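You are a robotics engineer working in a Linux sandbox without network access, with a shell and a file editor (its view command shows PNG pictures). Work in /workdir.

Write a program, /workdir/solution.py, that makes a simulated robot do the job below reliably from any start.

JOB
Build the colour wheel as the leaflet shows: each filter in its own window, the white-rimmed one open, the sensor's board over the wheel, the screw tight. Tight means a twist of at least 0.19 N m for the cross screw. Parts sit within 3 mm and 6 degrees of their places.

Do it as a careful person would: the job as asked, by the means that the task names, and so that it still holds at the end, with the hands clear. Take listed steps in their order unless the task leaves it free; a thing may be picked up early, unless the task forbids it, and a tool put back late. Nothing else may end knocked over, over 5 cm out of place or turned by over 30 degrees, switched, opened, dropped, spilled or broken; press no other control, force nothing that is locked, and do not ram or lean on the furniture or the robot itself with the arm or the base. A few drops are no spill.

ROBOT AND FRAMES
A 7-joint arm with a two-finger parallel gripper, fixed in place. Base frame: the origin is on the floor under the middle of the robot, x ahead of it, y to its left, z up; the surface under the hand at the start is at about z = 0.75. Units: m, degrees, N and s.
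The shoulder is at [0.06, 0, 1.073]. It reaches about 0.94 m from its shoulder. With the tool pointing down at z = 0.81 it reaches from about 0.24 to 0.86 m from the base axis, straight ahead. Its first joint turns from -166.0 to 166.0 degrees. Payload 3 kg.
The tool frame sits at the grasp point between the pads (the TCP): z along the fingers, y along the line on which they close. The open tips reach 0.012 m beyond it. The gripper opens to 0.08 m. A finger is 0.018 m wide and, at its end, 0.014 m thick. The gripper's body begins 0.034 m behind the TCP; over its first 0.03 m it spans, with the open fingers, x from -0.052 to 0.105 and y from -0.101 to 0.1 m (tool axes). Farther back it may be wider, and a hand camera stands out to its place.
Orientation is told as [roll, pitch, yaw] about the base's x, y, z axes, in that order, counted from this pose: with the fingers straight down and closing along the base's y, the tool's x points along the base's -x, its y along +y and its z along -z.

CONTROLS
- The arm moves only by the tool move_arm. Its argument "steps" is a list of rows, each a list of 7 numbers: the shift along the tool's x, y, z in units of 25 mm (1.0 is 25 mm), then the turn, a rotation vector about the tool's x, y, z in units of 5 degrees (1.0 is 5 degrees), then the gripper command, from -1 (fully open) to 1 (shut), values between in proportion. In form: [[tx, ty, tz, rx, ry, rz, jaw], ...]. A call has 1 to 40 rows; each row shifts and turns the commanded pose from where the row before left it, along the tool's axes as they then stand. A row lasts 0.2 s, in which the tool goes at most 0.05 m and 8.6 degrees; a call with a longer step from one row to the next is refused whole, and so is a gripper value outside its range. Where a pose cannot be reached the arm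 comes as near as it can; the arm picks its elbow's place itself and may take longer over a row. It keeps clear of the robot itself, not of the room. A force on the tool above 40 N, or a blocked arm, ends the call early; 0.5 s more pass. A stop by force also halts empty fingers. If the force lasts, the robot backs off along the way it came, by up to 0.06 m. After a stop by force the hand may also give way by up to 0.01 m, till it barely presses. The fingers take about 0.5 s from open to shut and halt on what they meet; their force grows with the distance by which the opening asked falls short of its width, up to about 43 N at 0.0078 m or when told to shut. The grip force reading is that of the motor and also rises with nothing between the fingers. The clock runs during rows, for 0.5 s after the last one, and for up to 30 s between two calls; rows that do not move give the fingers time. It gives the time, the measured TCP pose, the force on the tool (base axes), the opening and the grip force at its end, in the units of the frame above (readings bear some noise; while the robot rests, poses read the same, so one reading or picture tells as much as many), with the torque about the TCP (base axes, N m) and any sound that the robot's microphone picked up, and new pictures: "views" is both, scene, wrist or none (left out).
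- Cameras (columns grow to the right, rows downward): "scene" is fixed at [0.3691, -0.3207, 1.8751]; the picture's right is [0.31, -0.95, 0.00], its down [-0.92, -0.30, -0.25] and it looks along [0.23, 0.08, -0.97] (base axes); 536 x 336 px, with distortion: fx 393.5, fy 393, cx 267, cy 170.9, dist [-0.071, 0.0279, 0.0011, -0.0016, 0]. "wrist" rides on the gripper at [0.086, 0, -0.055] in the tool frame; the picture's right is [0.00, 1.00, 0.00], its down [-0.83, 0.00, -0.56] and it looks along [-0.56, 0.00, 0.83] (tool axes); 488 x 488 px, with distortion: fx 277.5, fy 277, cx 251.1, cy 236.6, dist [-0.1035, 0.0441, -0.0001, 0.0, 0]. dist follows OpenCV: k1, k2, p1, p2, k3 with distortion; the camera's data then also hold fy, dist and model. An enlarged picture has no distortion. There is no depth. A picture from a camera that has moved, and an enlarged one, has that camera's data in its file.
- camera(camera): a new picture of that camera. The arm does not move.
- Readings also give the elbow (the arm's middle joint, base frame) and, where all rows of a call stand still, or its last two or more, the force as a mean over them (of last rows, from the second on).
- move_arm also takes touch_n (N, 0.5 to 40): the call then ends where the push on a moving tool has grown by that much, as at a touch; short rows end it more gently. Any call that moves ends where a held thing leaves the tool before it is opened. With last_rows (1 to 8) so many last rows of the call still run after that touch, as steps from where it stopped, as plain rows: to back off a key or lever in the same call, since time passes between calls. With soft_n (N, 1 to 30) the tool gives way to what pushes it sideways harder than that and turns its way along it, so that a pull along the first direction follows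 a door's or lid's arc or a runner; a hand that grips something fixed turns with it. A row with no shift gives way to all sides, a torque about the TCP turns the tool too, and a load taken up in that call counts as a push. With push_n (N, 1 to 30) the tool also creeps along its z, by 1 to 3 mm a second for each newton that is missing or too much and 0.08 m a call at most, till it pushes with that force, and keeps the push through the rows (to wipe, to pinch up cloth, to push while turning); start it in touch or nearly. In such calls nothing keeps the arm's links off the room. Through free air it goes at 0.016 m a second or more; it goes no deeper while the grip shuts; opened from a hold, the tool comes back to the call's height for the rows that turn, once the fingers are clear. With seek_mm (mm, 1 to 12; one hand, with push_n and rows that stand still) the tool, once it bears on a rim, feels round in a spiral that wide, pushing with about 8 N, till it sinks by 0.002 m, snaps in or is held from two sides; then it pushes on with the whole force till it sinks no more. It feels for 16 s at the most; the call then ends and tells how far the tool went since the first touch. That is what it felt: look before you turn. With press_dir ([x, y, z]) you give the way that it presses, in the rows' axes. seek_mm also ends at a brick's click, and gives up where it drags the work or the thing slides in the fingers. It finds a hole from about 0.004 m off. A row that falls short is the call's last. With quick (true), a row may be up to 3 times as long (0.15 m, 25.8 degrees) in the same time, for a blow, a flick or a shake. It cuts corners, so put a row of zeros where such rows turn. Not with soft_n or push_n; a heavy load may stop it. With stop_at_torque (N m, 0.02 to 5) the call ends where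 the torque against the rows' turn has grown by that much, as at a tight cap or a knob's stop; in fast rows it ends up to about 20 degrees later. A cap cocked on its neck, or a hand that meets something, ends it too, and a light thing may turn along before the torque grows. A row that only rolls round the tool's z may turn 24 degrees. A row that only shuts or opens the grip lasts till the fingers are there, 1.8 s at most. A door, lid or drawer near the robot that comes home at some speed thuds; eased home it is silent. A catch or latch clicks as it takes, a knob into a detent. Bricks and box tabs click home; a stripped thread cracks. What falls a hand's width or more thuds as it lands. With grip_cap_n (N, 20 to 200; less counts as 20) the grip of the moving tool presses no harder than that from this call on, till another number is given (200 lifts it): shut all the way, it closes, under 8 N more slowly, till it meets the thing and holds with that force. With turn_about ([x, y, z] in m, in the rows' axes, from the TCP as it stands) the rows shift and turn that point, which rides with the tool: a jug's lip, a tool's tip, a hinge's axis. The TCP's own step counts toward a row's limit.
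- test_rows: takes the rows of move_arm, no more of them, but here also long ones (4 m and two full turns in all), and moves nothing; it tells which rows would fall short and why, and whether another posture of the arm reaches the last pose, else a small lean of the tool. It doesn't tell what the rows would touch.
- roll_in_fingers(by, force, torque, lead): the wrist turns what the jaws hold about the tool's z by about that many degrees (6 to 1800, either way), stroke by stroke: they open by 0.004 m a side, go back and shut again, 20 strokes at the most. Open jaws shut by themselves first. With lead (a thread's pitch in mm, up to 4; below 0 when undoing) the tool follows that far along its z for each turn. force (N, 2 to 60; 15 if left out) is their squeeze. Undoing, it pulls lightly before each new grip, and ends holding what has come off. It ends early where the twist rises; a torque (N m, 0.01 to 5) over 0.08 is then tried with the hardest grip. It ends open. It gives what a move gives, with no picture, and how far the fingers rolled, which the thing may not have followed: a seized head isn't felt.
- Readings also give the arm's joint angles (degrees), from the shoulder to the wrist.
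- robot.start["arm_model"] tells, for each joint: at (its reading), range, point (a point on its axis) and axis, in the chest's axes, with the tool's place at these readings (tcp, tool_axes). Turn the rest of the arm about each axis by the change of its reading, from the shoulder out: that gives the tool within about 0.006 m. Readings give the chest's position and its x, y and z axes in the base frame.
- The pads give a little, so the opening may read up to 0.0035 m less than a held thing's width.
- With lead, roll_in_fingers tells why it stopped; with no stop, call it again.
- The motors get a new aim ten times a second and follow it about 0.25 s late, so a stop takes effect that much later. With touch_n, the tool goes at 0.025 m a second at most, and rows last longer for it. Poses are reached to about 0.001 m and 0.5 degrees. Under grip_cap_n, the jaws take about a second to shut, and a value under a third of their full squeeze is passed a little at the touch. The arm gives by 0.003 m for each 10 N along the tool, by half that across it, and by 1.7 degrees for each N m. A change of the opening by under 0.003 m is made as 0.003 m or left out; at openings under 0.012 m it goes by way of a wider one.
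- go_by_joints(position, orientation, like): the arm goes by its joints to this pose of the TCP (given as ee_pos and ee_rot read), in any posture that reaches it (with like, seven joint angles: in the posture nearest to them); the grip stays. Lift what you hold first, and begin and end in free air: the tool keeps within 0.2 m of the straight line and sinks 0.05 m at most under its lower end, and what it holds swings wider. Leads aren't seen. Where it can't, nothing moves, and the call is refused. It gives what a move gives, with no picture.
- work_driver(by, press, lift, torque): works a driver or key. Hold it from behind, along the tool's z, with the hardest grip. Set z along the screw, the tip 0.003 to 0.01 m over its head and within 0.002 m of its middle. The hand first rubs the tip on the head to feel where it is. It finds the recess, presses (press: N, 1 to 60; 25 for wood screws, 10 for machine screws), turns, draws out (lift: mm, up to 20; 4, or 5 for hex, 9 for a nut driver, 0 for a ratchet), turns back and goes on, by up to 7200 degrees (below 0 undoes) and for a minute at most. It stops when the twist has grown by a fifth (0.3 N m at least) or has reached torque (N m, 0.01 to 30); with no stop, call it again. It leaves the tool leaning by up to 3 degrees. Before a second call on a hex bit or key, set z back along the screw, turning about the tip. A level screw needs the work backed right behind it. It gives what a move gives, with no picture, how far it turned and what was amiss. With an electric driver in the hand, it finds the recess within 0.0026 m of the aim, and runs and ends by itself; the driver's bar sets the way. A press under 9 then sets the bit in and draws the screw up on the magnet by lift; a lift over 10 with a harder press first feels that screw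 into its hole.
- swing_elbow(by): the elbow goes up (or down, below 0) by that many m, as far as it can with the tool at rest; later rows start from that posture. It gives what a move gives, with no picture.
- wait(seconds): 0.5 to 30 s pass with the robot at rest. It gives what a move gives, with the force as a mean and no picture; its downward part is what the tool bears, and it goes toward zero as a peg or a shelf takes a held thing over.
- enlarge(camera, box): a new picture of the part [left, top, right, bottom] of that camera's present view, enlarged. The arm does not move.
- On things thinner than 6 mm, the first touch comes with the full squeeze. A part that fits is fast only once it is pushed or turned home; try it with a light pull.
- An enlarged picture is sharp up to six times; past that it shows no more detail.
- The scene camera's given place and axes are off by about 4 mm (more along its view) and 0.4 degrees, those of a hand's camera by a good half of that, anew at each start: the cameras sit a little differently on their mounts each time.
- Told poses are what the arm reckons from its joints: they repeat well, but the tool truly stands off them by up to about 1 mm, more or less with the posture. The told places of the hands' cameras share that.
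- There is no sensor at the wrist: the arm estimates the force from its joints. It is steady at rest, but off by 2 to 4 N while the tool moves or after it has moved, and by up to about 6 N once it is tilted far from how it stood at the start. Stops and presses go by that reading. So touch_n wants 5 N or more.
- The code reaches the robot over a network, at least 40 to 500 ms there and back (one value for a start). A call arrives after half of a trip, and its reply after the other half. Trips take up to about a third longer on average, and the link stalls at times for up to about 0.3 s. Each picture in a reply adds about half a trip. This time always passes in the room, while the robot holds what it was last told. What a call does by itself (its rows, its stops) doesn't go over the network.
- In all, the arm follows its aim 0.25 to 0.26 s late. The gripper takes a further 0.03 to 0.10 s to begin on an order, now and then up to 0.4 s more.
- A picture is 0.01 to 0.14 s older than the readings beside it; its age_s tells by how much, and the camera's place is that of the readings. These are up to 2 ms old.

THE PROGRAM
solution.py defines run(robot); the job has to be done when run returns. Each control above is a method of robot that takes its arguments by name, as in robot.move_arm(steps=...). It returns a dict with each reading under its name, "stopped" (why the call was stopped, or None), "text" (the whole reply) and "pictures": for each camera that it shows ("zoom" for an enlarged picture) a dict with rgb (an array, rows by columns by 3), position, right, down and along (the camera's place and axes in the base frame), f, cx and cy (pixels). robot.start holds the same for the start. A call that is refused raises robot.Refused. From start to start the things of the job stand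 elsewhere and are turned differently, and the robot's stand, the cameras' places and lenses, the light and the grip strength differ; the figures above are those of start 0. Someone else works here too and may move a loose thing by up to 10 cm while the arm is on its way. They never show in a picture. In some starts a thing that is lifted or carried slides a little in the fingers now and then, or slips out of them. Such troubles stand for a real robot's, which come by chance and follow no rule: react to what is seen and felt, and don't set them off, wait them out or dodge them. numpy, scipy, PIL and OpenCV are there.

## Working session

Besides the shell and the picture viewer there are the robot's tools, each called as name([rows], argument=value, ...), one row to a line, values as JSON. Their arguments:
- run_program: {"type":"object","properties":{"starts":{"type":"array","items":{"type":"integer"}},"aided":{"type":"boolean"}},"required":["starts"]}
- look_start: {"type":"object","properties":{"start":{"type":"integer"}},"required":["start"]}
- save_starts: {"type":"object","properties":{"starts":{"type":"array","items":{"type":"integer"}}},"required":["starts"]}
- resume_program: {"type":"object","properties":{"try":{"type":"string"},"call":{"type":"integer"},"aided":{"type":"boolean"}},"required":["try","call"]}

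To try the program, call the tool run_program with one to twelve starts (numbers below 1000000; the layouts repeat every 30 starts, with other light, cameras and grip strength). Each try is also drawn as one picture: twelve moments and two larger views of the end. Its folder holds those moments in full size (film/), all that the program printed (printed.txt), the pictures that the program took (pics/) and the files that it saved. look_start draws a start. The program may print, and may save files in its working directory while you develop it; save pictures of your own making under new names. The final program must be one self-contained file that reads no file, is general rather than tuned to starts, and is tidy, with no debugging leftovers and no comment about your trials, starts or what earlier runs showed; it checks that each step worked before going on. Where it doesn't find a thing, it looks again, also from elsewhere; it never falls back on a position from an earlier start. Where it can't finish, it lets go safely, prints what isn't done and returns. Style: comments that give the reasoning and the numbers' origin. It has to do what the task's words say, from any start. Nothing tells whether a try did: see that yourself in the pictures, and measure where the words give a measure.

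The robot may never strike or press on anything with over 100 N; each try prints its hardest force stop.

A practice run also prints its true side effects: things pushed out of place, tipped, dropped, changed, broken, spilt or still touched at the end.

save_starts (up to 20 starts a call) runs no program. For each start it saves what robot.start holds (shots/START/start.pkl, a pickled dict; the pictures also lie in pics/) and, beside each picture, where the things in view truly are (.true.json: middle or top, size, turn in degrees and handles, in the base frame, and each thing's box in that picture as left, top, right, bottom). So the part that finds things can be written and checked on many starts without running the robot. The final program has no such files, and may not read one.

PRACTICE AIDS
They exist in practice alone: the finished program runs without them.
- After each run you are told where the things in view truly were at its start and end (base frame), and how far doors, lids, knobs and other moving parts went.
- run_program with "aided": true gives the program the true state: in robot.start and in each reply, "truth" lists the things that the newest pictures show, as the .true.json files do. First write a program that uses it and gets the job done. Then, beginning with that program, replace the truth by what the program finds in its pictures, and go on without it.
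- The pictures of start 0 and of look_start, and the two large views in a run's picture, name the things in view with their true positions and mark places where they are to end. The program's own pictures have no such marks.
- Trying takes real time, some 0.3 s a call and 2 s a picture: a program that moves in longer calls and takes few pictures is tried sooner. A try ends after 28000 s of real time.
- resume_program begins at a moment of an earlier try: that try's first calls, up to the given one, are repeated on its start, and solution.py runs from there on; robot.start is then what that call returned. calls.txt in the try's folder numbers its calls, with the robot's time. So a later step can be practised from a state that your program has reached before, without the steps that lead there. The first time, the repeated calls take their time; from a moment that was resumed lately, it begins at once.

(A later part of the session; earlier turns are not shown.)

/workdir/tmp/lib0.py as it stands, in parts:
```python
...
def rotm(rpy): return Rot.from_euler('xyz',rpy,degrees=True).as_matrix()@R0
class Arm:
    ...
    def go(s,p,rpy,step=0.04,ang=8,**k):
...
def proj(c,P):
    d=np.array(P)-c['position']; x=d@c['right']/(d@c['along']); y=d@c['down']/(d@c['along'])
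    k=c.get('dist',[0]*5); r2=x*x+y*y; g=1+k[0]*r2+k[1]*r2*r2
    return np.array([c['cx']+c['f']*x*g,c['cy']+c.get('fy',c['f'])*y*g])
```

run_program(starts=[0], aided=true)

```text
start 0: the program ran to its end; ended at 6 s after 9 calls; force stops 0; side effects: none; picture: runs/004_start0/film.png
truly, at the start (base frame, m): shaft spacer middle [0.739, -0.058, 0.756], turned -115.0 degrees; wheel disc middle [0.522, 0.006, 0.757], turned -112.0 degrees; red filter middle [0.382, -0.499, 0.758], turned 90.0 degrees; orange filter middle [0.507, -0.37, 0.758], turned 102.0 degrees; yellow filter middle [0.489, -0.427, 0.758], turned 168.0 degrees; green filter middle [0.61, -0.618, 0.758], turned 48.0 degrees; teal filter middle [0.41, -0.389, 0.758], turned 165.0 degrees; blue filter middle [0.768, -0.432, 0.758], turned -92.0 degrees; purple filter middle [0.774, -0.164, 0.758], turned 78.0 degrees; pink filter middle [0.718, -0.536, 0.758], turned 72.0 degrees; retaining disc middle [0.682, 0.2, 0.756], turned 83.0 degrees; home sensor middle [0.819, -0.027, 0.764], turned -92.0 degrees; cooling fan middle [0.778, 0.093, 0.757], turned 92.0 degrees; cross screw middle [0.478, -0.207, 0.759], turned 81.0 degrees
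truly, at the end (base frame, m): shaft spacer middle [0.739, -0.058, 0.756], turned -115.0 degrees; wheel disc middle [0.522, 0.006, 0.757], turned -112.0 degrees; red filter middle [0.382, -0.499, 0.758], turned 90.0 degrees; orange filter middle [0.507, -0.37, 0.758], turned 102.0 degrees; yellow filter middle [0.489, -0.427, 0.758], turned 168.0 degrees; green filter middle [0.61, -0.618, 0.758], turned 48.0 degrees; teal filter middle [0.41, -0.389, 0.758], turned 165.0 degrees; blue filter middle [0.768, -0.432, 0.758], turned -92.0 degrees; purple filter middle [0.774, -0.164, 0.758], turned 78.0 degrees; pink filter middle [0.718, -0.536, 0.758], turned 72.0 degrees; retaining disc middle [0.682, 0.2, 0.756], turned 83.0 degrees; cooling fan middle [0.778, 0.093, 0.757], turned 92.0 degrees; cross screw middle [0.478, -0.207, 0.759], turned 81.0 degrees; screw holder middle [0.695, -0.41, 0.758], turned -90.0 degrees; leaflet middle [0.952, -0.159, 0.883], turned -91.0 degrees; cross screwdriver middle [0.809, -0.54, 0.851], turned -114.0 degrees
re': [0.478, -0.207, 0.759], 'size': [0.011, 0.011, 0.018], 'yaw': 81.0, 'tilt': 0, 'foot_top_z': [0.75, 0.768]}]
2.58 times; it has an f, cx and cy of its own
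{'position': array([ 0.3691, -0.3207,  1.8751]), 'right': array([ 0.3052, -0.9523,  0.    ]), 'down': array([-0.923 , -0.2958, -0.2459]), 'along': array([ 0.2342,  0.0751, -0.9693]), 'f': 1014.9, 'cx': 219.7, 'cy': 450.3, 'age_s': 0.125} (332, 536, 3) dict_keys(['stopped', 'text', '2.58 times; it has an f, cx and cy of its own', 'truth', 'pictures'])
go [ 0.72 -0.2   1.08] [0, -25, 0] -> [0.72, -0.2004, 1.0802] [-0.1, -24.9, -0.3] [1.0, -1.8, 1.1] None [-37.2, 14.4, 20.7, 107.5, 3.9, 35.3, -20.5] 3.5
time: 3.5
ee_pos: [0.72, -0.2004, 1.0802]
ee_rot: [-0.1, -24.9, -0.3]
contact_force: [1.0, -1.8, 1.1]
ft_torque: [0.19, 0.13, 0.28]
finger_gap: 0.08
gripper_force: 0.1
joint angles: [-37.2, 14.4, 20.7, 107.5, 3.9, 35.3, -20.5]
elbow: [0.2001, -0.0699, 1.36]
joints allow a turn about the tool's z of: [140.0, -220.0]
chest position: [0.0, -0.0001, 1.073]
chest axes: [[1.0, 0.0, 0.0001], [0.0, 1.0, 0.0], [-0.0001, 0.0, 1.0]]
{'position': array([ 0.6198, -0.1999,  1.0923]), 'right': array([ 3.5e-03,  1.0e+00, -9.0e-04]), 'down': array([ 0.5123, -0.001 ,  0.8588]), 'along': array([ 0.8588, -0.0034, -0.5123]), 'f': 343.4, 'cx': 252.0, 'cy': 232.6, 'age_s': 0.117} (488, 488, 3)
{'position': array([ 0.6196, -0.2002,  1.0924]), 'right': array([ 0.0037,  1.    , -0.001 ]), 'down': array([ 0.5115, -0.001 ,  0.8593]), 'along': array([ 0.8592, -0.0037, -0.5115]), 'f': 641.0, 'cx': 466.8, 'cy': 334.3, 'age_s': 0.127} (488, 488, 3)
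{'position': array([ 0.6195, -0.2004,  1.0924]), 'right': array([ 3.7e-03,  1.0e+00, -9.0e-04]), 'down': array([ 0.5113, -0.0011,  0.8594]), 'along': array([ 0.8594, -0.0036, -0.5113]), 'f': 643.1, 'cx': 50.2, 'cy': 334.4, 'age_s': 0.104} (488, 488, 3)
{'position': array([ 0.6196, -0.2002,  1.0924]), 'right': array([ 4.e-03,  1.e+00, -9.e-04]), 'down': array([ 0.511 , -0.0012,  0.8596]), 'along': array([ 0.8596, -0.0038, -0.511 ]), 'f': 636.5, 'cx': 466.4, 'cy': 39.6, 'age_s': 0.114} (488, 488, 3)
{'position': array([ 0.6196, -0.2001,  1.0924]), 'right': array([ 0.0038,  1.    , -0.0011]), 'down': array([ 0.5109, -0.001 ,  0.8596]), 'along': array([ 0.8596, -0.0037, -0.5109]), 'f': 637.3, 'cx': 50.8, 'cy': 39.5, 'age_s': 0.115} (488, 488, 3)
go [ 0.66 -0.22  0.95] [0, 20, 0] -> [0.6604, -0.2198, 0.9509] [0.0, 19.9, 0.4] [0.5, 1.2, 3.7] None [-28.2, 35.1, 12.8, 84.2, -13.1, 81.0, -12.5] 5.8
```

```bash
cd /workdir; ls runs/004_start0 runs/004_start0/*/; cat runs/004_start0/calls.txt; cat > tmp/cat.py <<'E'
import sys,cv2,numpy as np
# cat.py out ncols files...
out=sys.argv[1]; n=int(sys.argv[2]); ims=[cv2.imread(f) for f in sys.argv[3:]]
h=max(i.shape[0] for i in ims); w=max(i.shape[1] for i in ims)
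ims=[cv2.copyMakeBorder(i,0,h-i.shape[0],0,w-i.shape[1],cv2.BORDER_CONSTANT) for i in ims]
while len(ims)%n: ims.append(ims[0]*0)
cv2.imwrite(out,np.vstack([np.hstack(ims[i:i+n]) for i in range(0,len(ims),n)]))
E
python3 tmp/cat.py tmp/a.png 3 $(ls runs/004_start0/pics/*zoom*.png | tail -6)
```

```text
runs/004_start0:
calls.txt
film
film.png
pics
printed.txt
solution.py

runs/004_start0/film/:
00_0s.png
01_0s.png
02_3s.png
03_3s.png
04_3s.png
05_3s.png
06_6s.png
07_6s.png
08_6s.png
09_6s.png
10_6s.png
11_6s.png

runs/004_start0/pics/:
000_scene.json
000_scene.png
000_wrist.json
000_wrist.png
001_zoom.json
001_zoom.png
002_scene.json
002_scene.png
002_wrist.json
002_wrist.png
003_zoom.json
003_zoom.png
004_zoom.json
004_zoom.png
005_zoom.json
005_zoom.png
006_zoom.json
006_zoom.png
007_zoom.json
007_zoom.png
008_scene.json
008_scene.png
008_wrist.json
008_wrist.png
009_zoom.json
009_zoom.png
1 0.1 s enlarge
2 3.5 s move_arm
3 3.6 s enlarge
4 3.7 s enlarge
5 3.8 s enlarge
6 3.9 s enlarge
7 4.0 s enlarge
8 5.8 s move_arm
9 6.0 s enlarge
```

View /workdir/tmp/a.png

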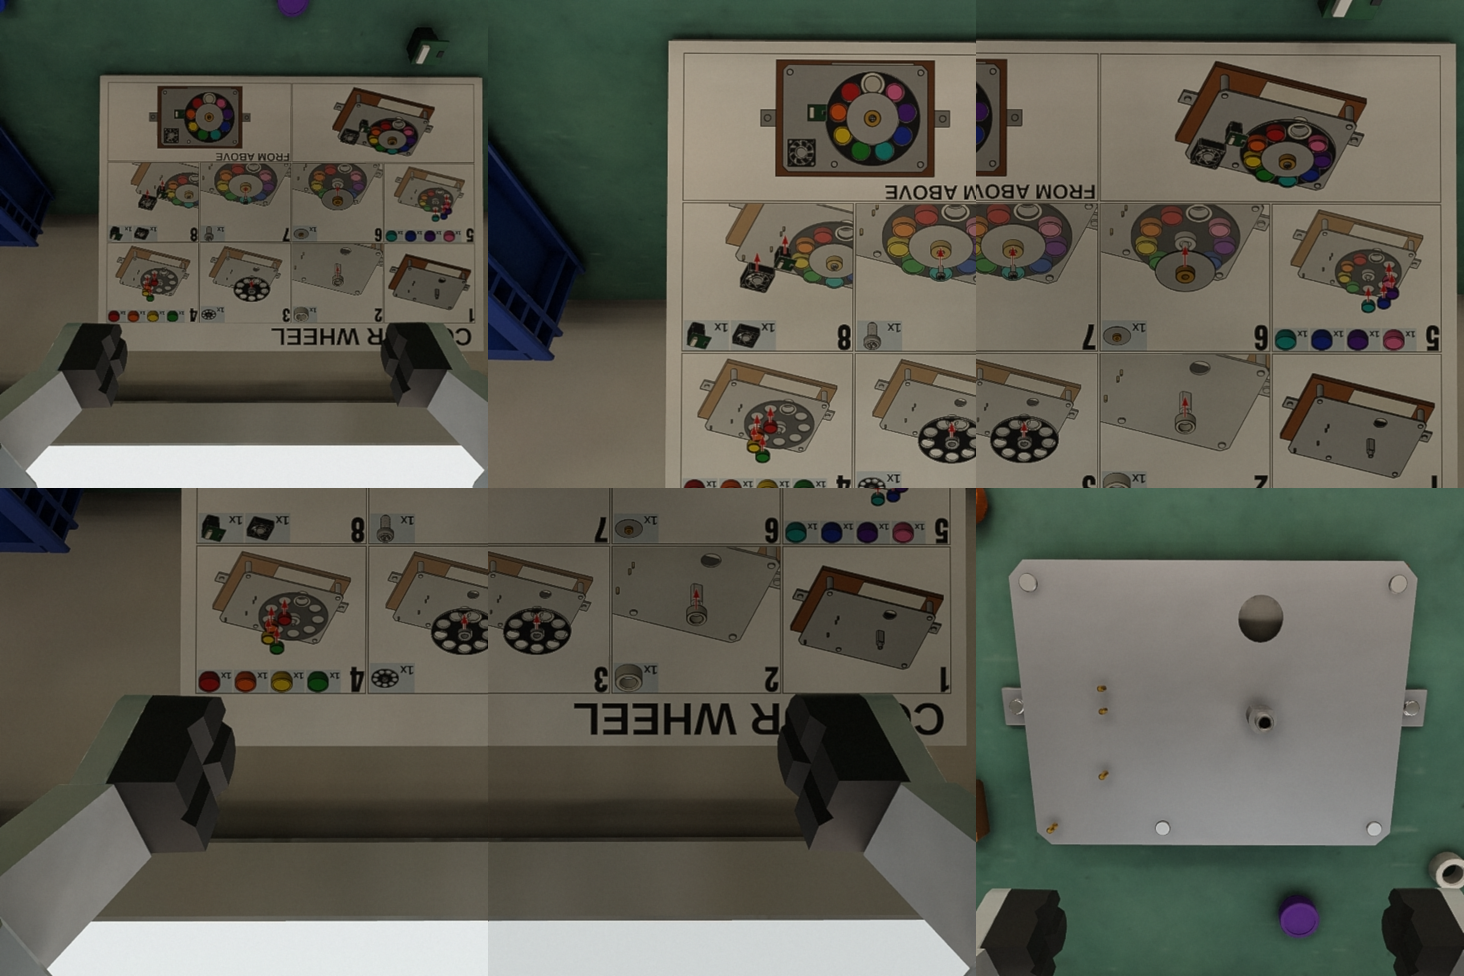

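```bash
cd /workdir; cat tmp/lib0.py > solution.py; cat >> solution.py <<'E'
def zoom(robot,c,P,r):
    u=proj(c,P); d=(np.array(P)-c['position'])@c['along']; h=max(c['f']*r/d,20)
    return robot.enlarge(camera='wrist',box=[float(u[0]-h),float(u[1]-h),float(u[0]+h),float(u[1]+h)])
def look(a,P,dist,yaw,pitch):
    R=rotm([0,pitch,yaw]); al=R@np.array([-0.45,0,0.89]); cam=np.array(P)-al*dist
    a.go(cam-R@np.array([0.086,0,-0.055]),[0,pitch,yaw])
    return a.r.camera(camera='wrist')['pictures']['wrist']
def run(robot):
    a=Arm(robot)
    o=a.go([0.76,-0.16,1.05],[0,-25,0],views='wrist')
    print([t for t in o['truth'] if t['name']=='leaflet'])
    c=o['pictures']['wrist']
    # panels through the earlier picture
    c0=dict(position=np.array([0.6198,-0.1999,1.0923]),right=np.array([0.0035,1,0]),down=np.array([0.5123,0,0.8588]),along=np.array([0.8588,-0.0034,-0.5123]))
    n=c0['along']; P0=np.array([0.952,-0.159,0.883])
    for (u,v,r) in [(195,117,.065),(385,122,.07),(430,282,.055),(338,282,.055),(245,282,.055),(152,282,.055),(430,202,.055),(338,202,.055),(245,202,.055),(152,202,.055)]:
        d=c0['along']+c0['right']*(u-252)/343.4+c0['down']*(v-232.6)/343.4
        P=c0['position']+d*((P0-c0['position'])@n)/(d@n)
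        zoom(robot,c,P,r)
    a.go([0.66,-0.1,1.05],[0,0,0])
    T={t['name']:t for t in robot.start['truth']}
    for nm,r in [('home sensor',.028),('cooling fan',.035),('retaining disc',.045),('shaft spacer',.02),('wheel disc',.08),('cross screw',.016),('orange filter',.025)]:
        P=T[nm]['centre']
        for yaw,pitch in ((0,26),(0,-12),(-80,-20)):
            if nm in('home sensor','cooling fan') and pitch==26: pitch=15
            c=look(a,P,0.16 if nm!='wheel disc' else 0.19,yaw,pitch)
            zoom(robot,c,P,r)
            if nm=='wheel disc': zoom(robot,c,P,0.025)
    a.go([0.6,-0.3,1.0],[0,0,0])
    for P,r in (([0.652,-0.19,0.80],.035),([0.67,-0.29,0.79],.06)):
      for yaw,pitch in ((0,26),(0,-20),(-80,-20)):
        c=look(a,P,0.18,yaw,pitch)
        o=zoom(robot,c,P,r)
    print(o['truth'])
E
```

```text
(no output)
```

run_program(starts=[0], aided=true)

```text
start 0: the program ran to its end; ended at 85 s after 97 calls; force stops 0; side effects: none; picture: runs/005_start0/film.png
truly, at the start (base frame, m): shaft spacer middle [0.739, -0.058, 0.756], turned -115.0 degrees; wheel disc middle [0.522, 0.006, 0.757], turned -112.0 degrees; red filter middle [0.382, -0.499, 0.758], turned 90.0 degrees; orange filter middle [0.507, -0.37, 0.758], turned 102.0 degrees; yellow filter middle [0.489, -0.427, 0.758], turned 168.0 degrees; green filter middle [0.61, -0.618, 0.758], turned 48.0 degrees; teal filter middle [0.41, -0.389, 0.758], turned 165.0 degrees; blue filter middle [0.768, -0.432, 0.758], turned -92.0 degrees; purple filter middle [0.774, -0.164, 0.758], turned 78.0 degrees; pink filter middle [0.718, -0.536, 0.758], turned 72.0 degrees; retaining disc middle [0.682, 0.2, 0.756], turned 83.0 degrees; home sensor middle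 [0.819, -0.027, 0.764], turned -92.0 degrees; cooling fan middle [0.778, 0.093, 0.757], turned 92.0 degrees; cross screw middle [0.478, -0.207, 0.759], turned 81.0 degrees
truly, at the end (base frame, m): wheel disc middle [0.522, 0.006, 0.757], turned -112.0 degrees; red filter middle [0.382, -0.499, 0.758], turned 90.0 degrees; orange filter middle [0.507, -0.37, 0.758], turned 102.0 degrees; yellow filter middle [0.489, -0.427, 0.758], turned 168.0 degrees; green filter middle [0.61, -0.618, 0.758], turned 48.0 degrees; teal filter middle [0.41, -0.389, 0.758], turned 165.0 degrees; blue filter middle [0.768, -0.432, 0.758], turned -92.0 degrees; purple filter middle [0.774, -0.164, 0.758], turned 78.0 degrees; pink filter middle [0.718, -0.536, 0.758], turned 72.0 degrees; retaining disc middle [0.682, 0.2, 0.756], turned 83.0 degrees; home sensor middle [0.819, -0.027, 0.764], turned -92.0 degrees; cooling fan middle [0.778, 0.093, 0.757], turned 92.0 degrees; screw holder middle [0.695, -0.41, 0.758], turned -90.0 degrees; leaflet middle [0.952, -0.159, 0.883], turned -91.0 degrees; cross screwdriver middle [0.809, -0.54, 0.851], turned -114.0 degrees; tool block middle [0.808, -0.542, 0.785], turned -114.0 degrees
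, 115.8, 46.8, 26.4, -62.6] 81.5
go [ 0.6646 -0.2592  0.8906] [0, -20, -80] -> [0.6637, -0.2592, 0.8903] [-0.1, -19.5, -80.0] [0.6, -1.2, 1.4] None [34.2, 50.6, -60.0, 108.7, 39.9, 38.8, 38.0] 84.5
[{'name': 'shaft spacer', 'centre': [0.739, -0.058, 0.756], 'size': [0.024, 0.024, 0.012], 'yaw': -115.0, 'tilt': 0, 'foot_top_z': [0.75, 0.762]}, {'name': 'wheel disc', 'centre': [0.522, 0.006, 0.757], 'size': [0.138, 0.138, 0.015], 'yaw': -112.0, 'tilt': 0, 'foot_top_z': [0.75, 0.765]}, {'name': 'red filter', 'centre': [0.382, -0.499, 0.758], 'size': [0.028, 0.028, 0.016], 'yaw': 90.0, 'tilt': 0, 'foot_top_z': [0.75, 0.766]}, {'name': 'orange filter', 'centre': [0.507, -0.37, 0.758], 'size': [0.028, 0.028, 0.016], 'yaw': 102.0, 'tilt': 0, 'foot_top_z': [0.75, 0.766]}, {'name': 'yellow filter', 'centre': [0.489, -0.427, 0.758], 'size': [0.028, 0.028, 0.016], 'yaw': 168.0, 'tilt': 0, 'foot_top_z': [0.75, 0.766]}, {'name': 'green filter', 'centre': [0.61, -0.618, 0.758], 'size': [0.028, 0.028, 0.016], 'yaw': 48.0, 'tilt': 0, 'foot_top_z': [0.75, 0.766]}, {'name': 'teal filter', 'centre': [0.41, -0.389, 0.758], 'size': [0.028, 0.028, 0.016], 'yaw': 165.0, 'tilt': 0, 'foot_top_z': [0.75, 0.766]}, {'name': 'blue filter', 'centre': [0.768, -0.432, 0.758], 'size': [0.028, 0.028, 0.016], 'yaw': -92.0, 'tilt': 0, 'foot_top_z': [0.75, 0.766]}, {'name': 'purple filter', 'centre': [0.774, -0.164, 0.758], 'size': [0.028, 0.028, 0.016], 'yaw': 78.0, 'tilt': 0, 'foot_top_z': [0.75, 0.766]}, {'name': 'pink filter', 'centre': [0.718, -0.536, 0.758], 'size': [0.028, 0.028, 0.016], 'yaw': 72.0, 'tilt': 0, 'foot_top_z': [0.75, 0.766]}, {'name': 'retaining disc', 'centre': [0.682, 0.2, 0.756], 'size': [0.077, 0.077, 0.012], 'yaw': 83.0, 'tilt': 0, 'foot_top_z': [0.75, 0.761]}, {'name': 'home sensor',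 'centre': [0.819, -0.027, 0.764], 'size': [0.027, 0.024, 0.028], 'yaw': -92.0, 'tilt': 0, 'foot_top_z': [0.75, 0.778]}, {'name': 'cooling fan', 'centre': [0.778, 0.093, 0.757], 'size': [0.041, 0.041, 0.015], 'yaw': 92.0, 'tilt': 0, 'foot_top_z': [0.75, 0.765]}, {'name': 'screw holder', 'centre': [0.695, -0.41, 0.758], 'size': [0.052, 0.04, 0.016], 'yaw': -90.0, 'tilt': 0, 'foot_top_z': [0.75, 0.766]}, {'name': 'leaflet', 'centre': [0.952, -0.159, 0.883], 'size': [0.42, 0.193, 0.265], 'yaw': -91.0, 'tilt': 0, 'foot_top_z': [0.75, 1.015]}, {'name': 'cross screwdriver', 'centre': [0.809, -0.54, 0.851], 'size': [0.032, 0.028, 0.19], 'yaw': -114.0, 'tilt': 1, 'foot_top_z': [0.756, 0.946]}]
```

```bash
cd /workdir; Z=($(ls runs/005_start0/pics/*zoom*.png)); echo ${#Z[@]}; python3 - <<'E'
import cv2,glob,numpy as np
Z=sorted(glob.glob('/workdir/runs/005_start0/pics/*zoom*.png'))
ims=[np.clip(cv2.imread(f)[::-1,::-1]*1.6,0,255).astype(np.uint8) for f in Z[:10]]
del ims[2]
cv2.imwrite('/workdir/tmp/a.png',np.vstack([np.hstack(ims[i:i+3]) for i in (0,3,6)]))
g=lambda f:(255*(cv2.imread(f)/255.)**0.6).astype(np.uint8)
ims=[g(f) for f in Z[10:19]]
cv2.imwrite('/workdir/tmp/b.png',np.vstack([np.hstack(ims[i:i+3]) for i in (0,3,6)]))
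E
```

```text
40
```

View /workdir/tmp/a.png

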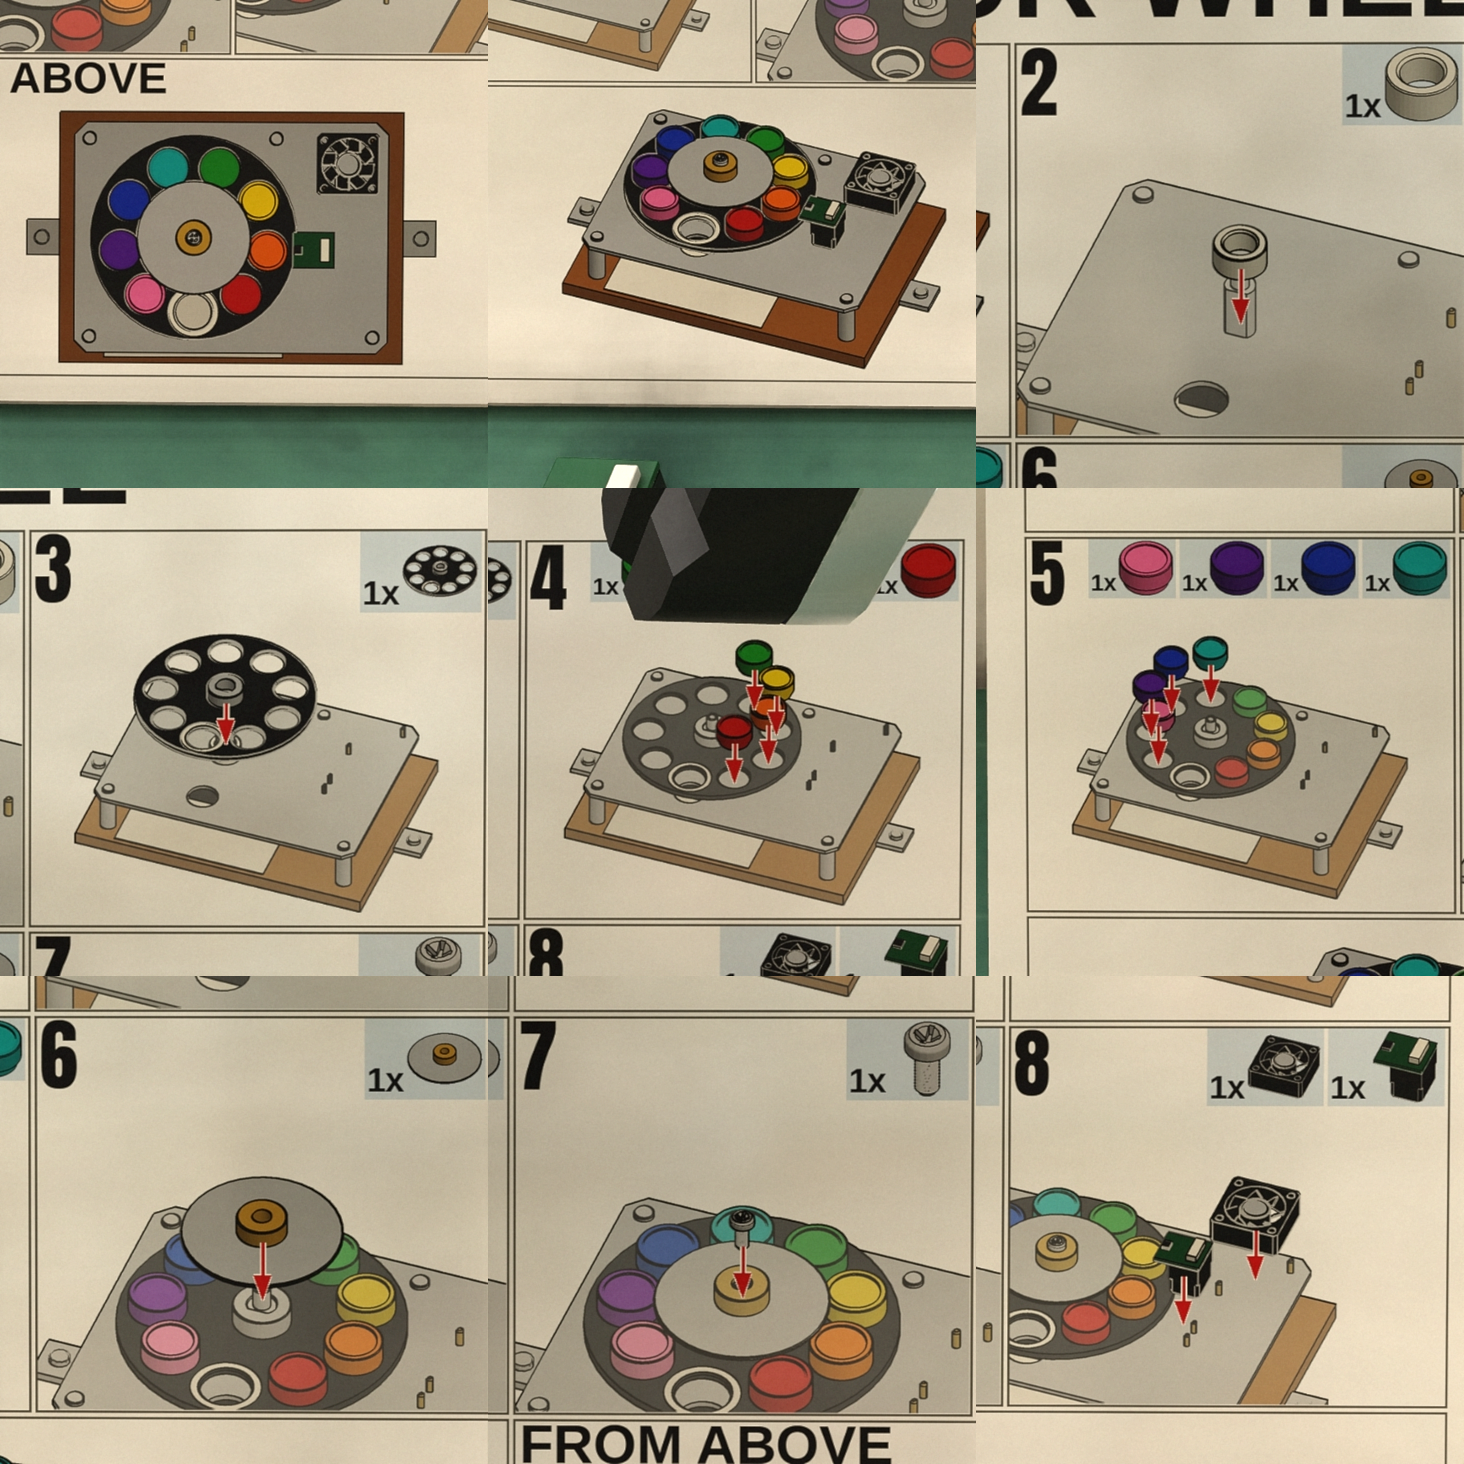

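View /workdir/tmp/b.png

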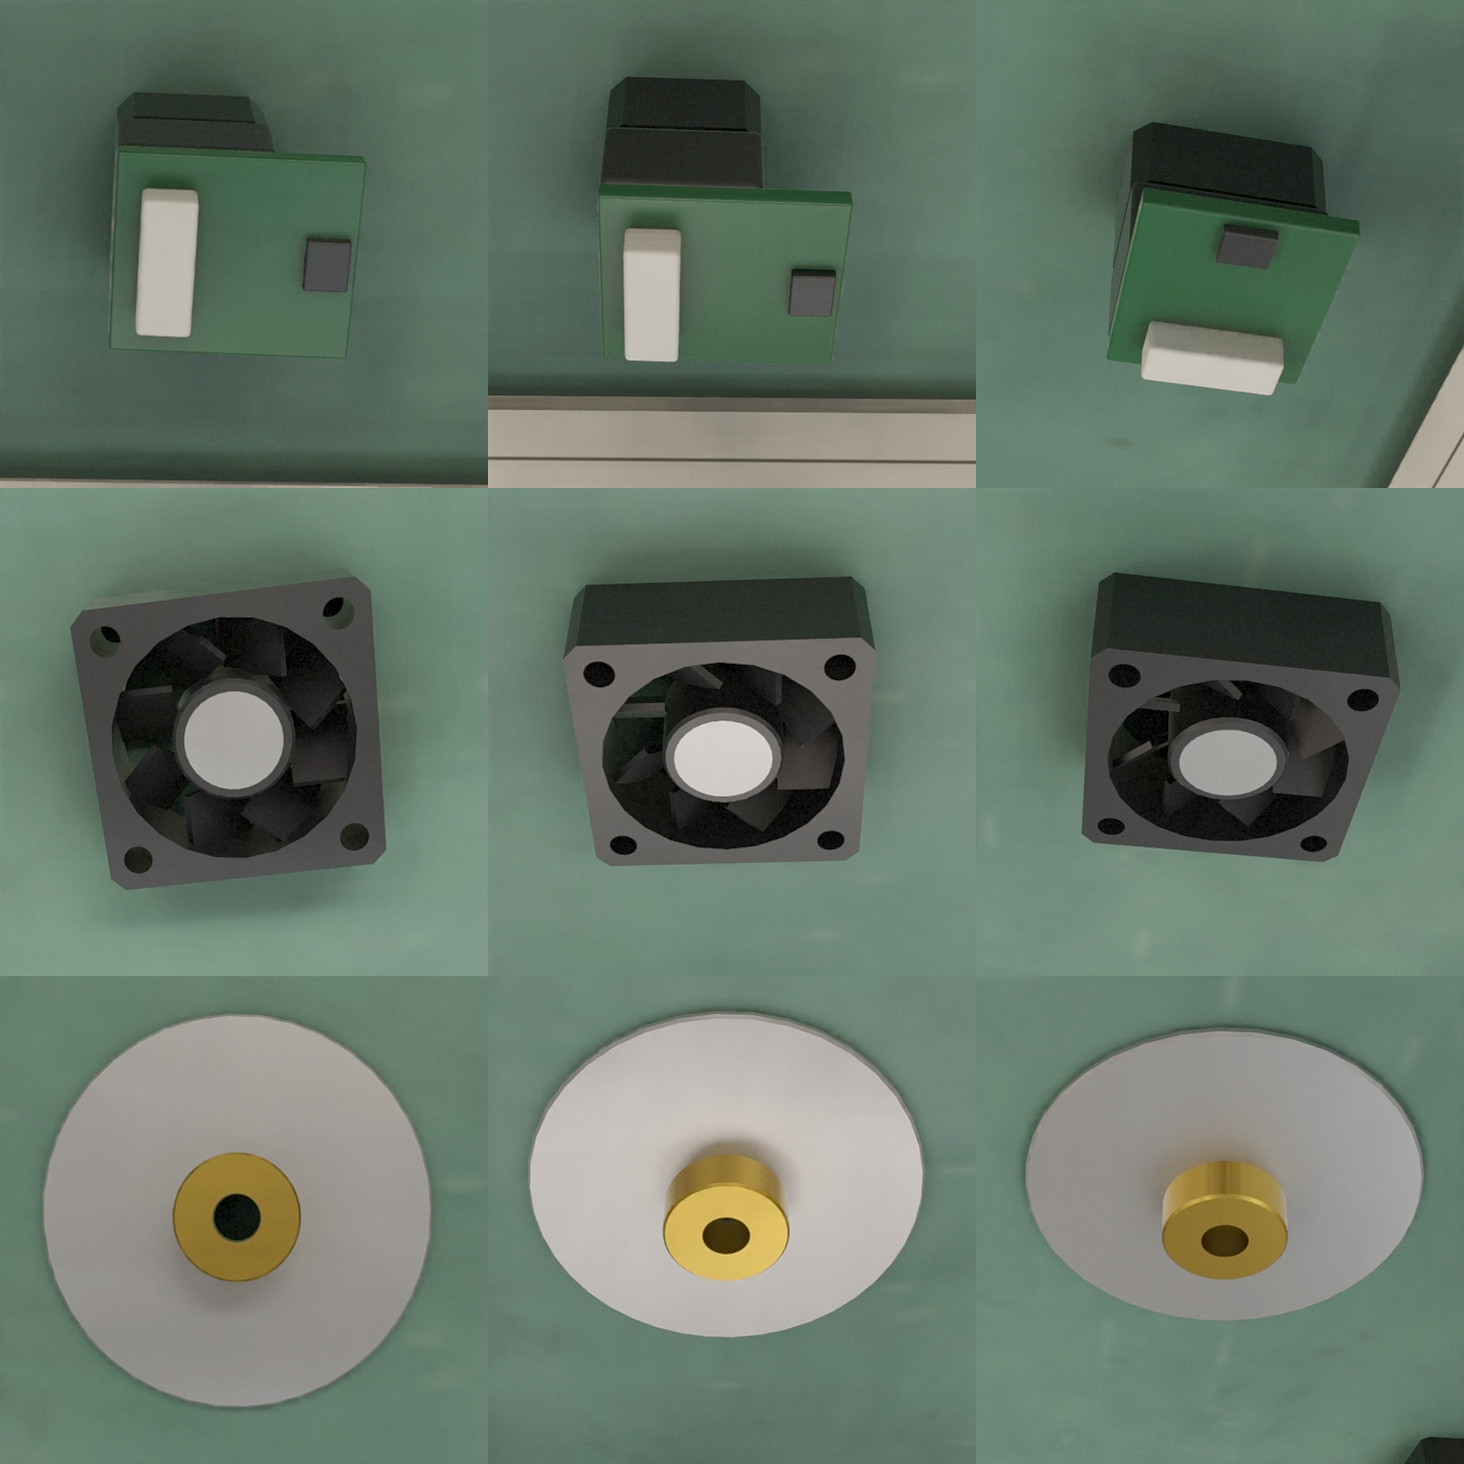

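```bash
cd /workdir; python3 - <<'E'
import cv2,glob,numpy as np
Z=sorted(glob.glob('/workdir/runs/005_start0/pics/*zoom*.png'))
g=lambda f:cv2.resize((255*(cv2.imread(f)/255.)**0.7).astype(np.uint8),(366,366),interpolation=cv2.INTER_AREA)
ims=[g(Z[i]) for i in [19,20,22,23,24,25,28,29,30,31,33,34,35,36,37,38]]
cv2.imwrite('/workdir/tmp/b.png',np.vstack([np.hstack(ims[i:i+4]) for i in (0,4,8,12)]))
E
```

```text
(no output)
```

View /workdir/tmp/b.png

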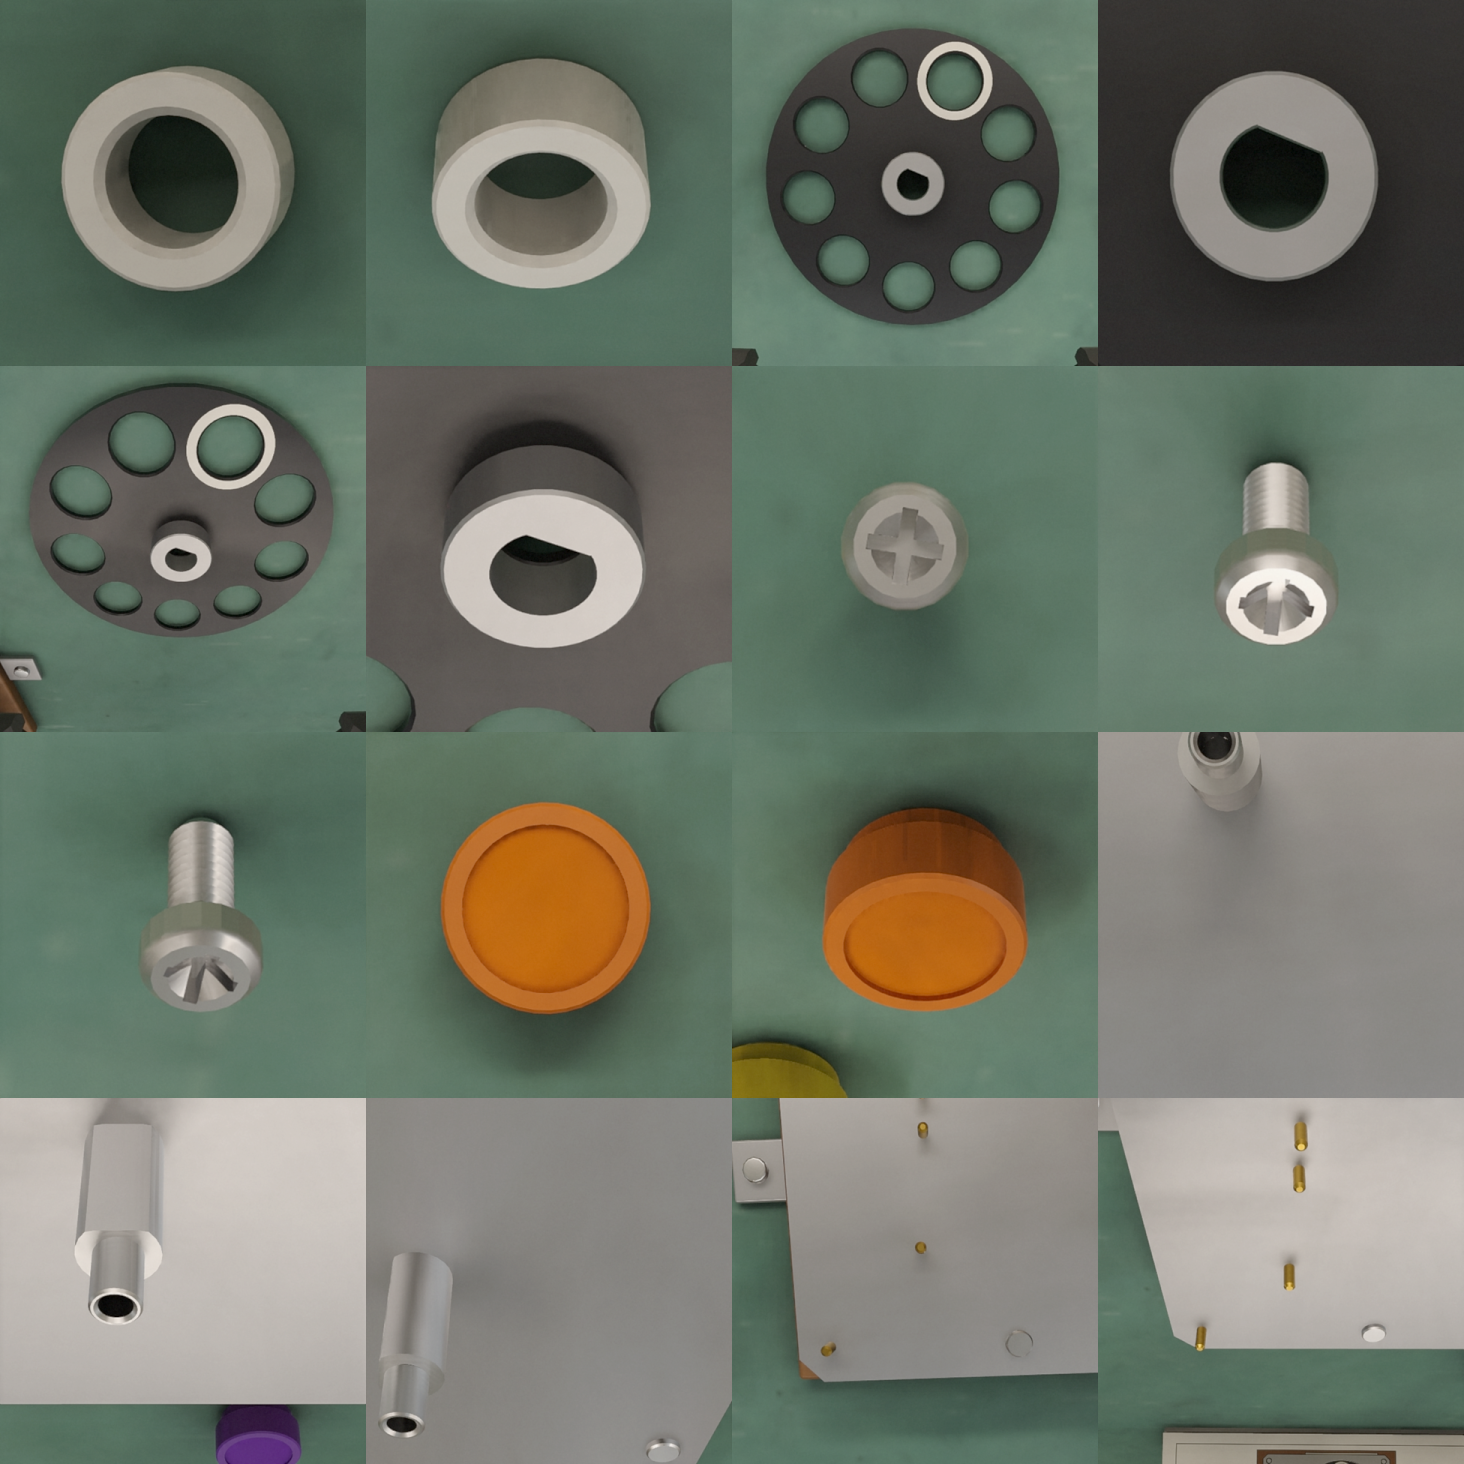

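```bash
cd /workdir; cat > tmp/tr.py <<'E'
import json,numpy as np,collections
S=collections.defaultdict(list)
for s in range(30):
    T={}
    for c in('scene','wrist'):
        for t in json.load(open(f'shots/{s}/pics/000_{c}.true.json'))['things']: T[t['name']]=t
    for n,t in T.items(): S[n].append((tuple(t['size']),t['tilt'],tuple(t['foot_top_z'])))
    P={n:np.array(t['centre'][:2]) for n,t in T.items()}
    rad={n:np.hypot(p[0]-.06,p[1]) for n,p in P.items()}
    gaps=sorted((np.linalg.norm(P[a]-P[b])-T[a]['size'][0]/2-T[b]['size'][0]/2,a,b) for a in P for b in P if a<b and 'leaflet' not in (a,b))
    print(s,len(T),'r',round(min(rad.values()),2),round(max(rad.values()),2),max(rad,key=rad.get),'gap',round(gaps[0][0],3),gaps[0][1:],T.get('cross screw',{}).get('centre'),[ (n[:5],T[n]['yaw']) for n in ('wheel disc','home sensor','cooling fan') if n in T])
for n,v in S.items(): print(n,collections.Counter(v).most_common(6))
E
python3 tmp/tr.py; tail -c 600 runs/005_start0/printed.txt | head -0; head -c 500 runs/005_start0/printed.txt
```

```text
0 14 r 0.46 0.85 pink filter gap 0.032 ('orange filter', 'yellow filter') [0.478, -0.207, 0.759] [('wheel', -112.0), ('home ', -92.0), ('cooli', 92.0)]
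1 13 r 0.44 0.77 home sensor gap 0.04 ('teal filter', 'yellow filter') None [('wheel', -135.0), ('home ', 46.0), ('cooli', -39.0)]
2 14 r 0.46 0.79 orange filter gap 0.028 ('green filter', 'orange filter') [0.809, -0.177, 0.759] [('wheel', -25.0), ('home ', 72.0), ('cooli', -38.0)]
3 16 r 0.43 0.86 retaining disc gap -0.066 ('cross screwdriver', 'tool block') [0.681, -0.026, 0.759] [('wheel', 72.0), ('home ', 165.0), ('cooli', 138.0)]
4 14 r 0.46 0.84 home sensor gap 0.036 ('purple filter', 'teal filter') [0.479, 0.648, 0.759] [('wheel', 52.0), ('home ', 70.0), ('cooli', 147.0)]
5 14 r 0.41 0.87 red filter gap 0.043 ('blue filter', 'green filter') [0.513, -0.533, 0.759] [('wheel', -72.0), ('home ', -98.0), ('cooli', -5.0)]
6 14 r 0.42 0.79 shaft spacer gap 0.047 ('green filter', 'yellow filter') [0.641, 0.288, 0.759] [('wheel', 40.0), ('home ', -38.0), ('cooli', 129.0)]
7 13 r 0.4 0.72 pink filter gap 0.034 ('cooling fan', 'home sensor') None [('wheel', 93.0), ('home ', -130.0), ('cooli', 61.0)]
8 13 r 0.41 0.83 orange filter gap 0.028 ('green filter', 'purple filter') None [('wheel', 20.0), ('home ', -152.0), ('cooli', -140.0)]
9 14 r 0.39 0.89 home sensor gap 0.03 ('pink filter', 'red filter') [0.582, 0.245, 0.759] [('wheel', 48.0), ('home ', -7.0), ('cooli', 122.0)]
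10 14 r 0.41 0.81 green filter gap 0.026 ('red filter', 'yellow filter') [0.711, -0.464, 0.759] [('wheel', -164.0), ('home ', 170.0), ('cooli', 9.0)]
11 16 r 0.38 0.84 cooling fan gap 0.038 ('blue filter', 'cross screw') [0.492, -0.125, 0.759] [('wheel', 89.0), ('home ', 90.0), ('cooli', -24.0)]
12 13 r 0.43 0.89 cooling fan gap 0.024 ('orange filter', 'purple filter') None [('wheel', 47.0), ('home ', -169.0), ('cooli', 144.0)]
13 14 r 0.41 0.82 pink filter gap 0.037 ('blue filter', 'yellow filter') [0.634, 0.189, 0.759] [('wheel', 148.0), ('home ', -22.0), ('cooli', 31.0)]
14 14 r 0.49 0.85 green filter gap 0.047 ('home sensor', 'retaining disc') [0.541, -0.097, 0.759] [('wheel', 21.0), ('home ', 178.0), ('cooli', 134.0)]
15 14 r 0.42 0.78 shaft spacer gap 0.035 ('orange filter', 'purple filter') [0.492, -0.023, 0.759] [('wheel', 155.0), ('home ', -70.0), ('cooli', -5.0)]
16 14 r 0.47 0.82 blue filter gap 0.022 ('home sensor', 'shaft spacer') [0.662, 0.503, 0.759] [('wheel', 122.0), ('home ', -162.0), ('cooli', -109.0)]
17 16 r 0.47 0.82 cross screwdriver gap 0.028 ('green filter', 'teal filter') [0.617, 0.573, 0.759] [('wheel', -47.0), ('home ', 2.0), ('cooli', -18.0)]
18 13 r 0.46 0.76 cooling fan gap 0.037 ('blue filter', 'yellow filter') None [('wheel', -66.0), ('home ', 30.0), ('cooli', 127.0)]
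19 14 r 0.48 0.83 retaining disc gap 0.026 ('home sensor', 'retaining disc') [0.589, 0.334, 0.759] [('wheel', 135.0), ('home ', -96.0), ('cooli', -8.0)]
20 13 r 0.43 0.81 red filter gap 0.031 ('blue filter', 'yellow filter') None [('wheel', -134.0), ('home ', -149.0), ('cooli', -43.0)]
21 13 r 0.45 0.86 cooling fan gap 0.034 ('blue filter', 'teal filter') None [('wheel', 26.0), ('home ', 85.0), ('cooli', 153.0)]
22 14 r 0.47 0.88 purple filter gap 0.03 ('blue filter', 'yellow filter') [0.81, -0.307, 0.759] [('wheel', 85.0), ('home ', -13.0), ('cooli', 33.0)]
23 16 r 0.37 0.79 retaining disc gap 0.02 ('screw holder', 'yellow filter') [0.483, -0.298, 0.759] [('wheel', 31.0), ('home ', -156.0), ('cooli', -43.0)]
24 14 r 0.4 0.81 yellow filter gap 0.045 ('blue filter', 'orange filter') [0.808, -0.207, 0.759] [('wheel', -108.0), ('home ', -26.0), ('cooli', 41.0)]
25 13 r 0.36 0.83 yellow filter gap 0.024 ('blue filter', 'purple filter') None [('wheel', 172.0), ('home ', 66.0), ('cooli', -2.0)]
26 14 r 0.41 0.89 cross screw gap 0.029 ('home sensor', 'teal filter') [0.948, 0.043, 0.759] [('wheel', 66.0), ('home ', 81.0), ('cooli', 9.0)]
27 13 r 0.37 0.8 red filter gap 0.037 ('orange filter', 'teal filter') None [('wheel', -46.0), ('home ', -38.0), ('cooli', -17.0)]
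28 13 r 0.45 0.75 pink filter gap 0.027 ('blue filter', 'teal filter') None [('wheel', -11.0), ('home ', -114.0), ('cooli', 177.0)]
29 14 r 0.48 0.81 pink filter gap 0.027 ('blue filter', 'green filter') [0.553, 0.098, 0.759] [('wheel', -86.0), ('home ', 117.0), ('cooli', -108.0)]
shaft spacer [(((0.024, 0.024, 0.012), 0, (0.75, 0.762)), 30)]
wheel disc [(((0.138, 0.138, 0.015), 0, (0.75, 0.765)), 30)]
red filter [(((0.028, 0.028, 0.016), 0, (0.75, 0.766)), 30)]
orange filter [(((0.028, 0.028, 0.016), 0, (0.75, 0.766)), 30)]
yellow filter [(((0.028, 0.028, 0.016), 0, (0.75, 0.766)), 30)]
green filter [(((0.028, 0.028, 0.016), 0, (0.75, 0.766)), 30)]
teal filter [(((0.028, 0.028, 0.016), 0, (0.75, 0.766)), 30)]
blue filter [(((0.028, 0.028, 0.016), 0, (0.75, 0.766)), 30)]
purple filter [(((0.028, 0.028, 0.016), 0, (0.75, 0.766)), 30)]
pink filter [(((0.028, 0.028, 0.016), 0, (0.75, 0.766)), 30)]
retaining disc [(((0.077, 0.077, 0.012), 0, (0.75, 0.761)), 30)]
home sensor [(((0.027, 0.024, 0.028), 0, (0.75, 0.778)), 30)]
cooling fan [(((0.041, 0.041, 0.015), 0, (0.75, 0.765)), 30)]
cross screw [(((0.011, 0.011, 0.018), 0, (0.75, 0.768)), 20)]
cross screwdriver [(((0.032, 0.028, 0.19), 1, (0.756, 0.946)), 4)]
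tool block [(((0.105, 0.07, 0.07), 0, (0.75, 0.82)), 1)]
screw holder [(((0.052, 0.04, 0.016), 0, (0.75, 0.766)), 3)]
go [ 0.76 -0.16  1.05] [0, -25, 0] -> [0.7598, -0.1601, 1.0499] [0.1, -24.7, -0.2] [0.1, -1.0, 0.5] None [-32.2, 21.2, 20.5, 102.8, -2.2, 33.2, -12.7] 3.8
[{'name': 'leaflet', 'centre': [0.952, -0.159, 0.883], 'size': [0.42, 0.193, 0.265], 'yaw': -91.0, 'tilt': 0, 'foot_top_z': [0.75, 1.015]}]
go [ 0.66 -0.1   1.05] [0, 0, 0] -> [0.6596, -0.1002, 1.049] [-0.1, -0.6, -0.1] [0.3, 0.2, 0.3] None [-28.3, 11.7, 20.1, 107.6, -4.6, 60.8, -6.4] 6.3
go [ 0.8551 -0.027   0.8448] [0, 15, 0] -> [0.8179, -0.
```

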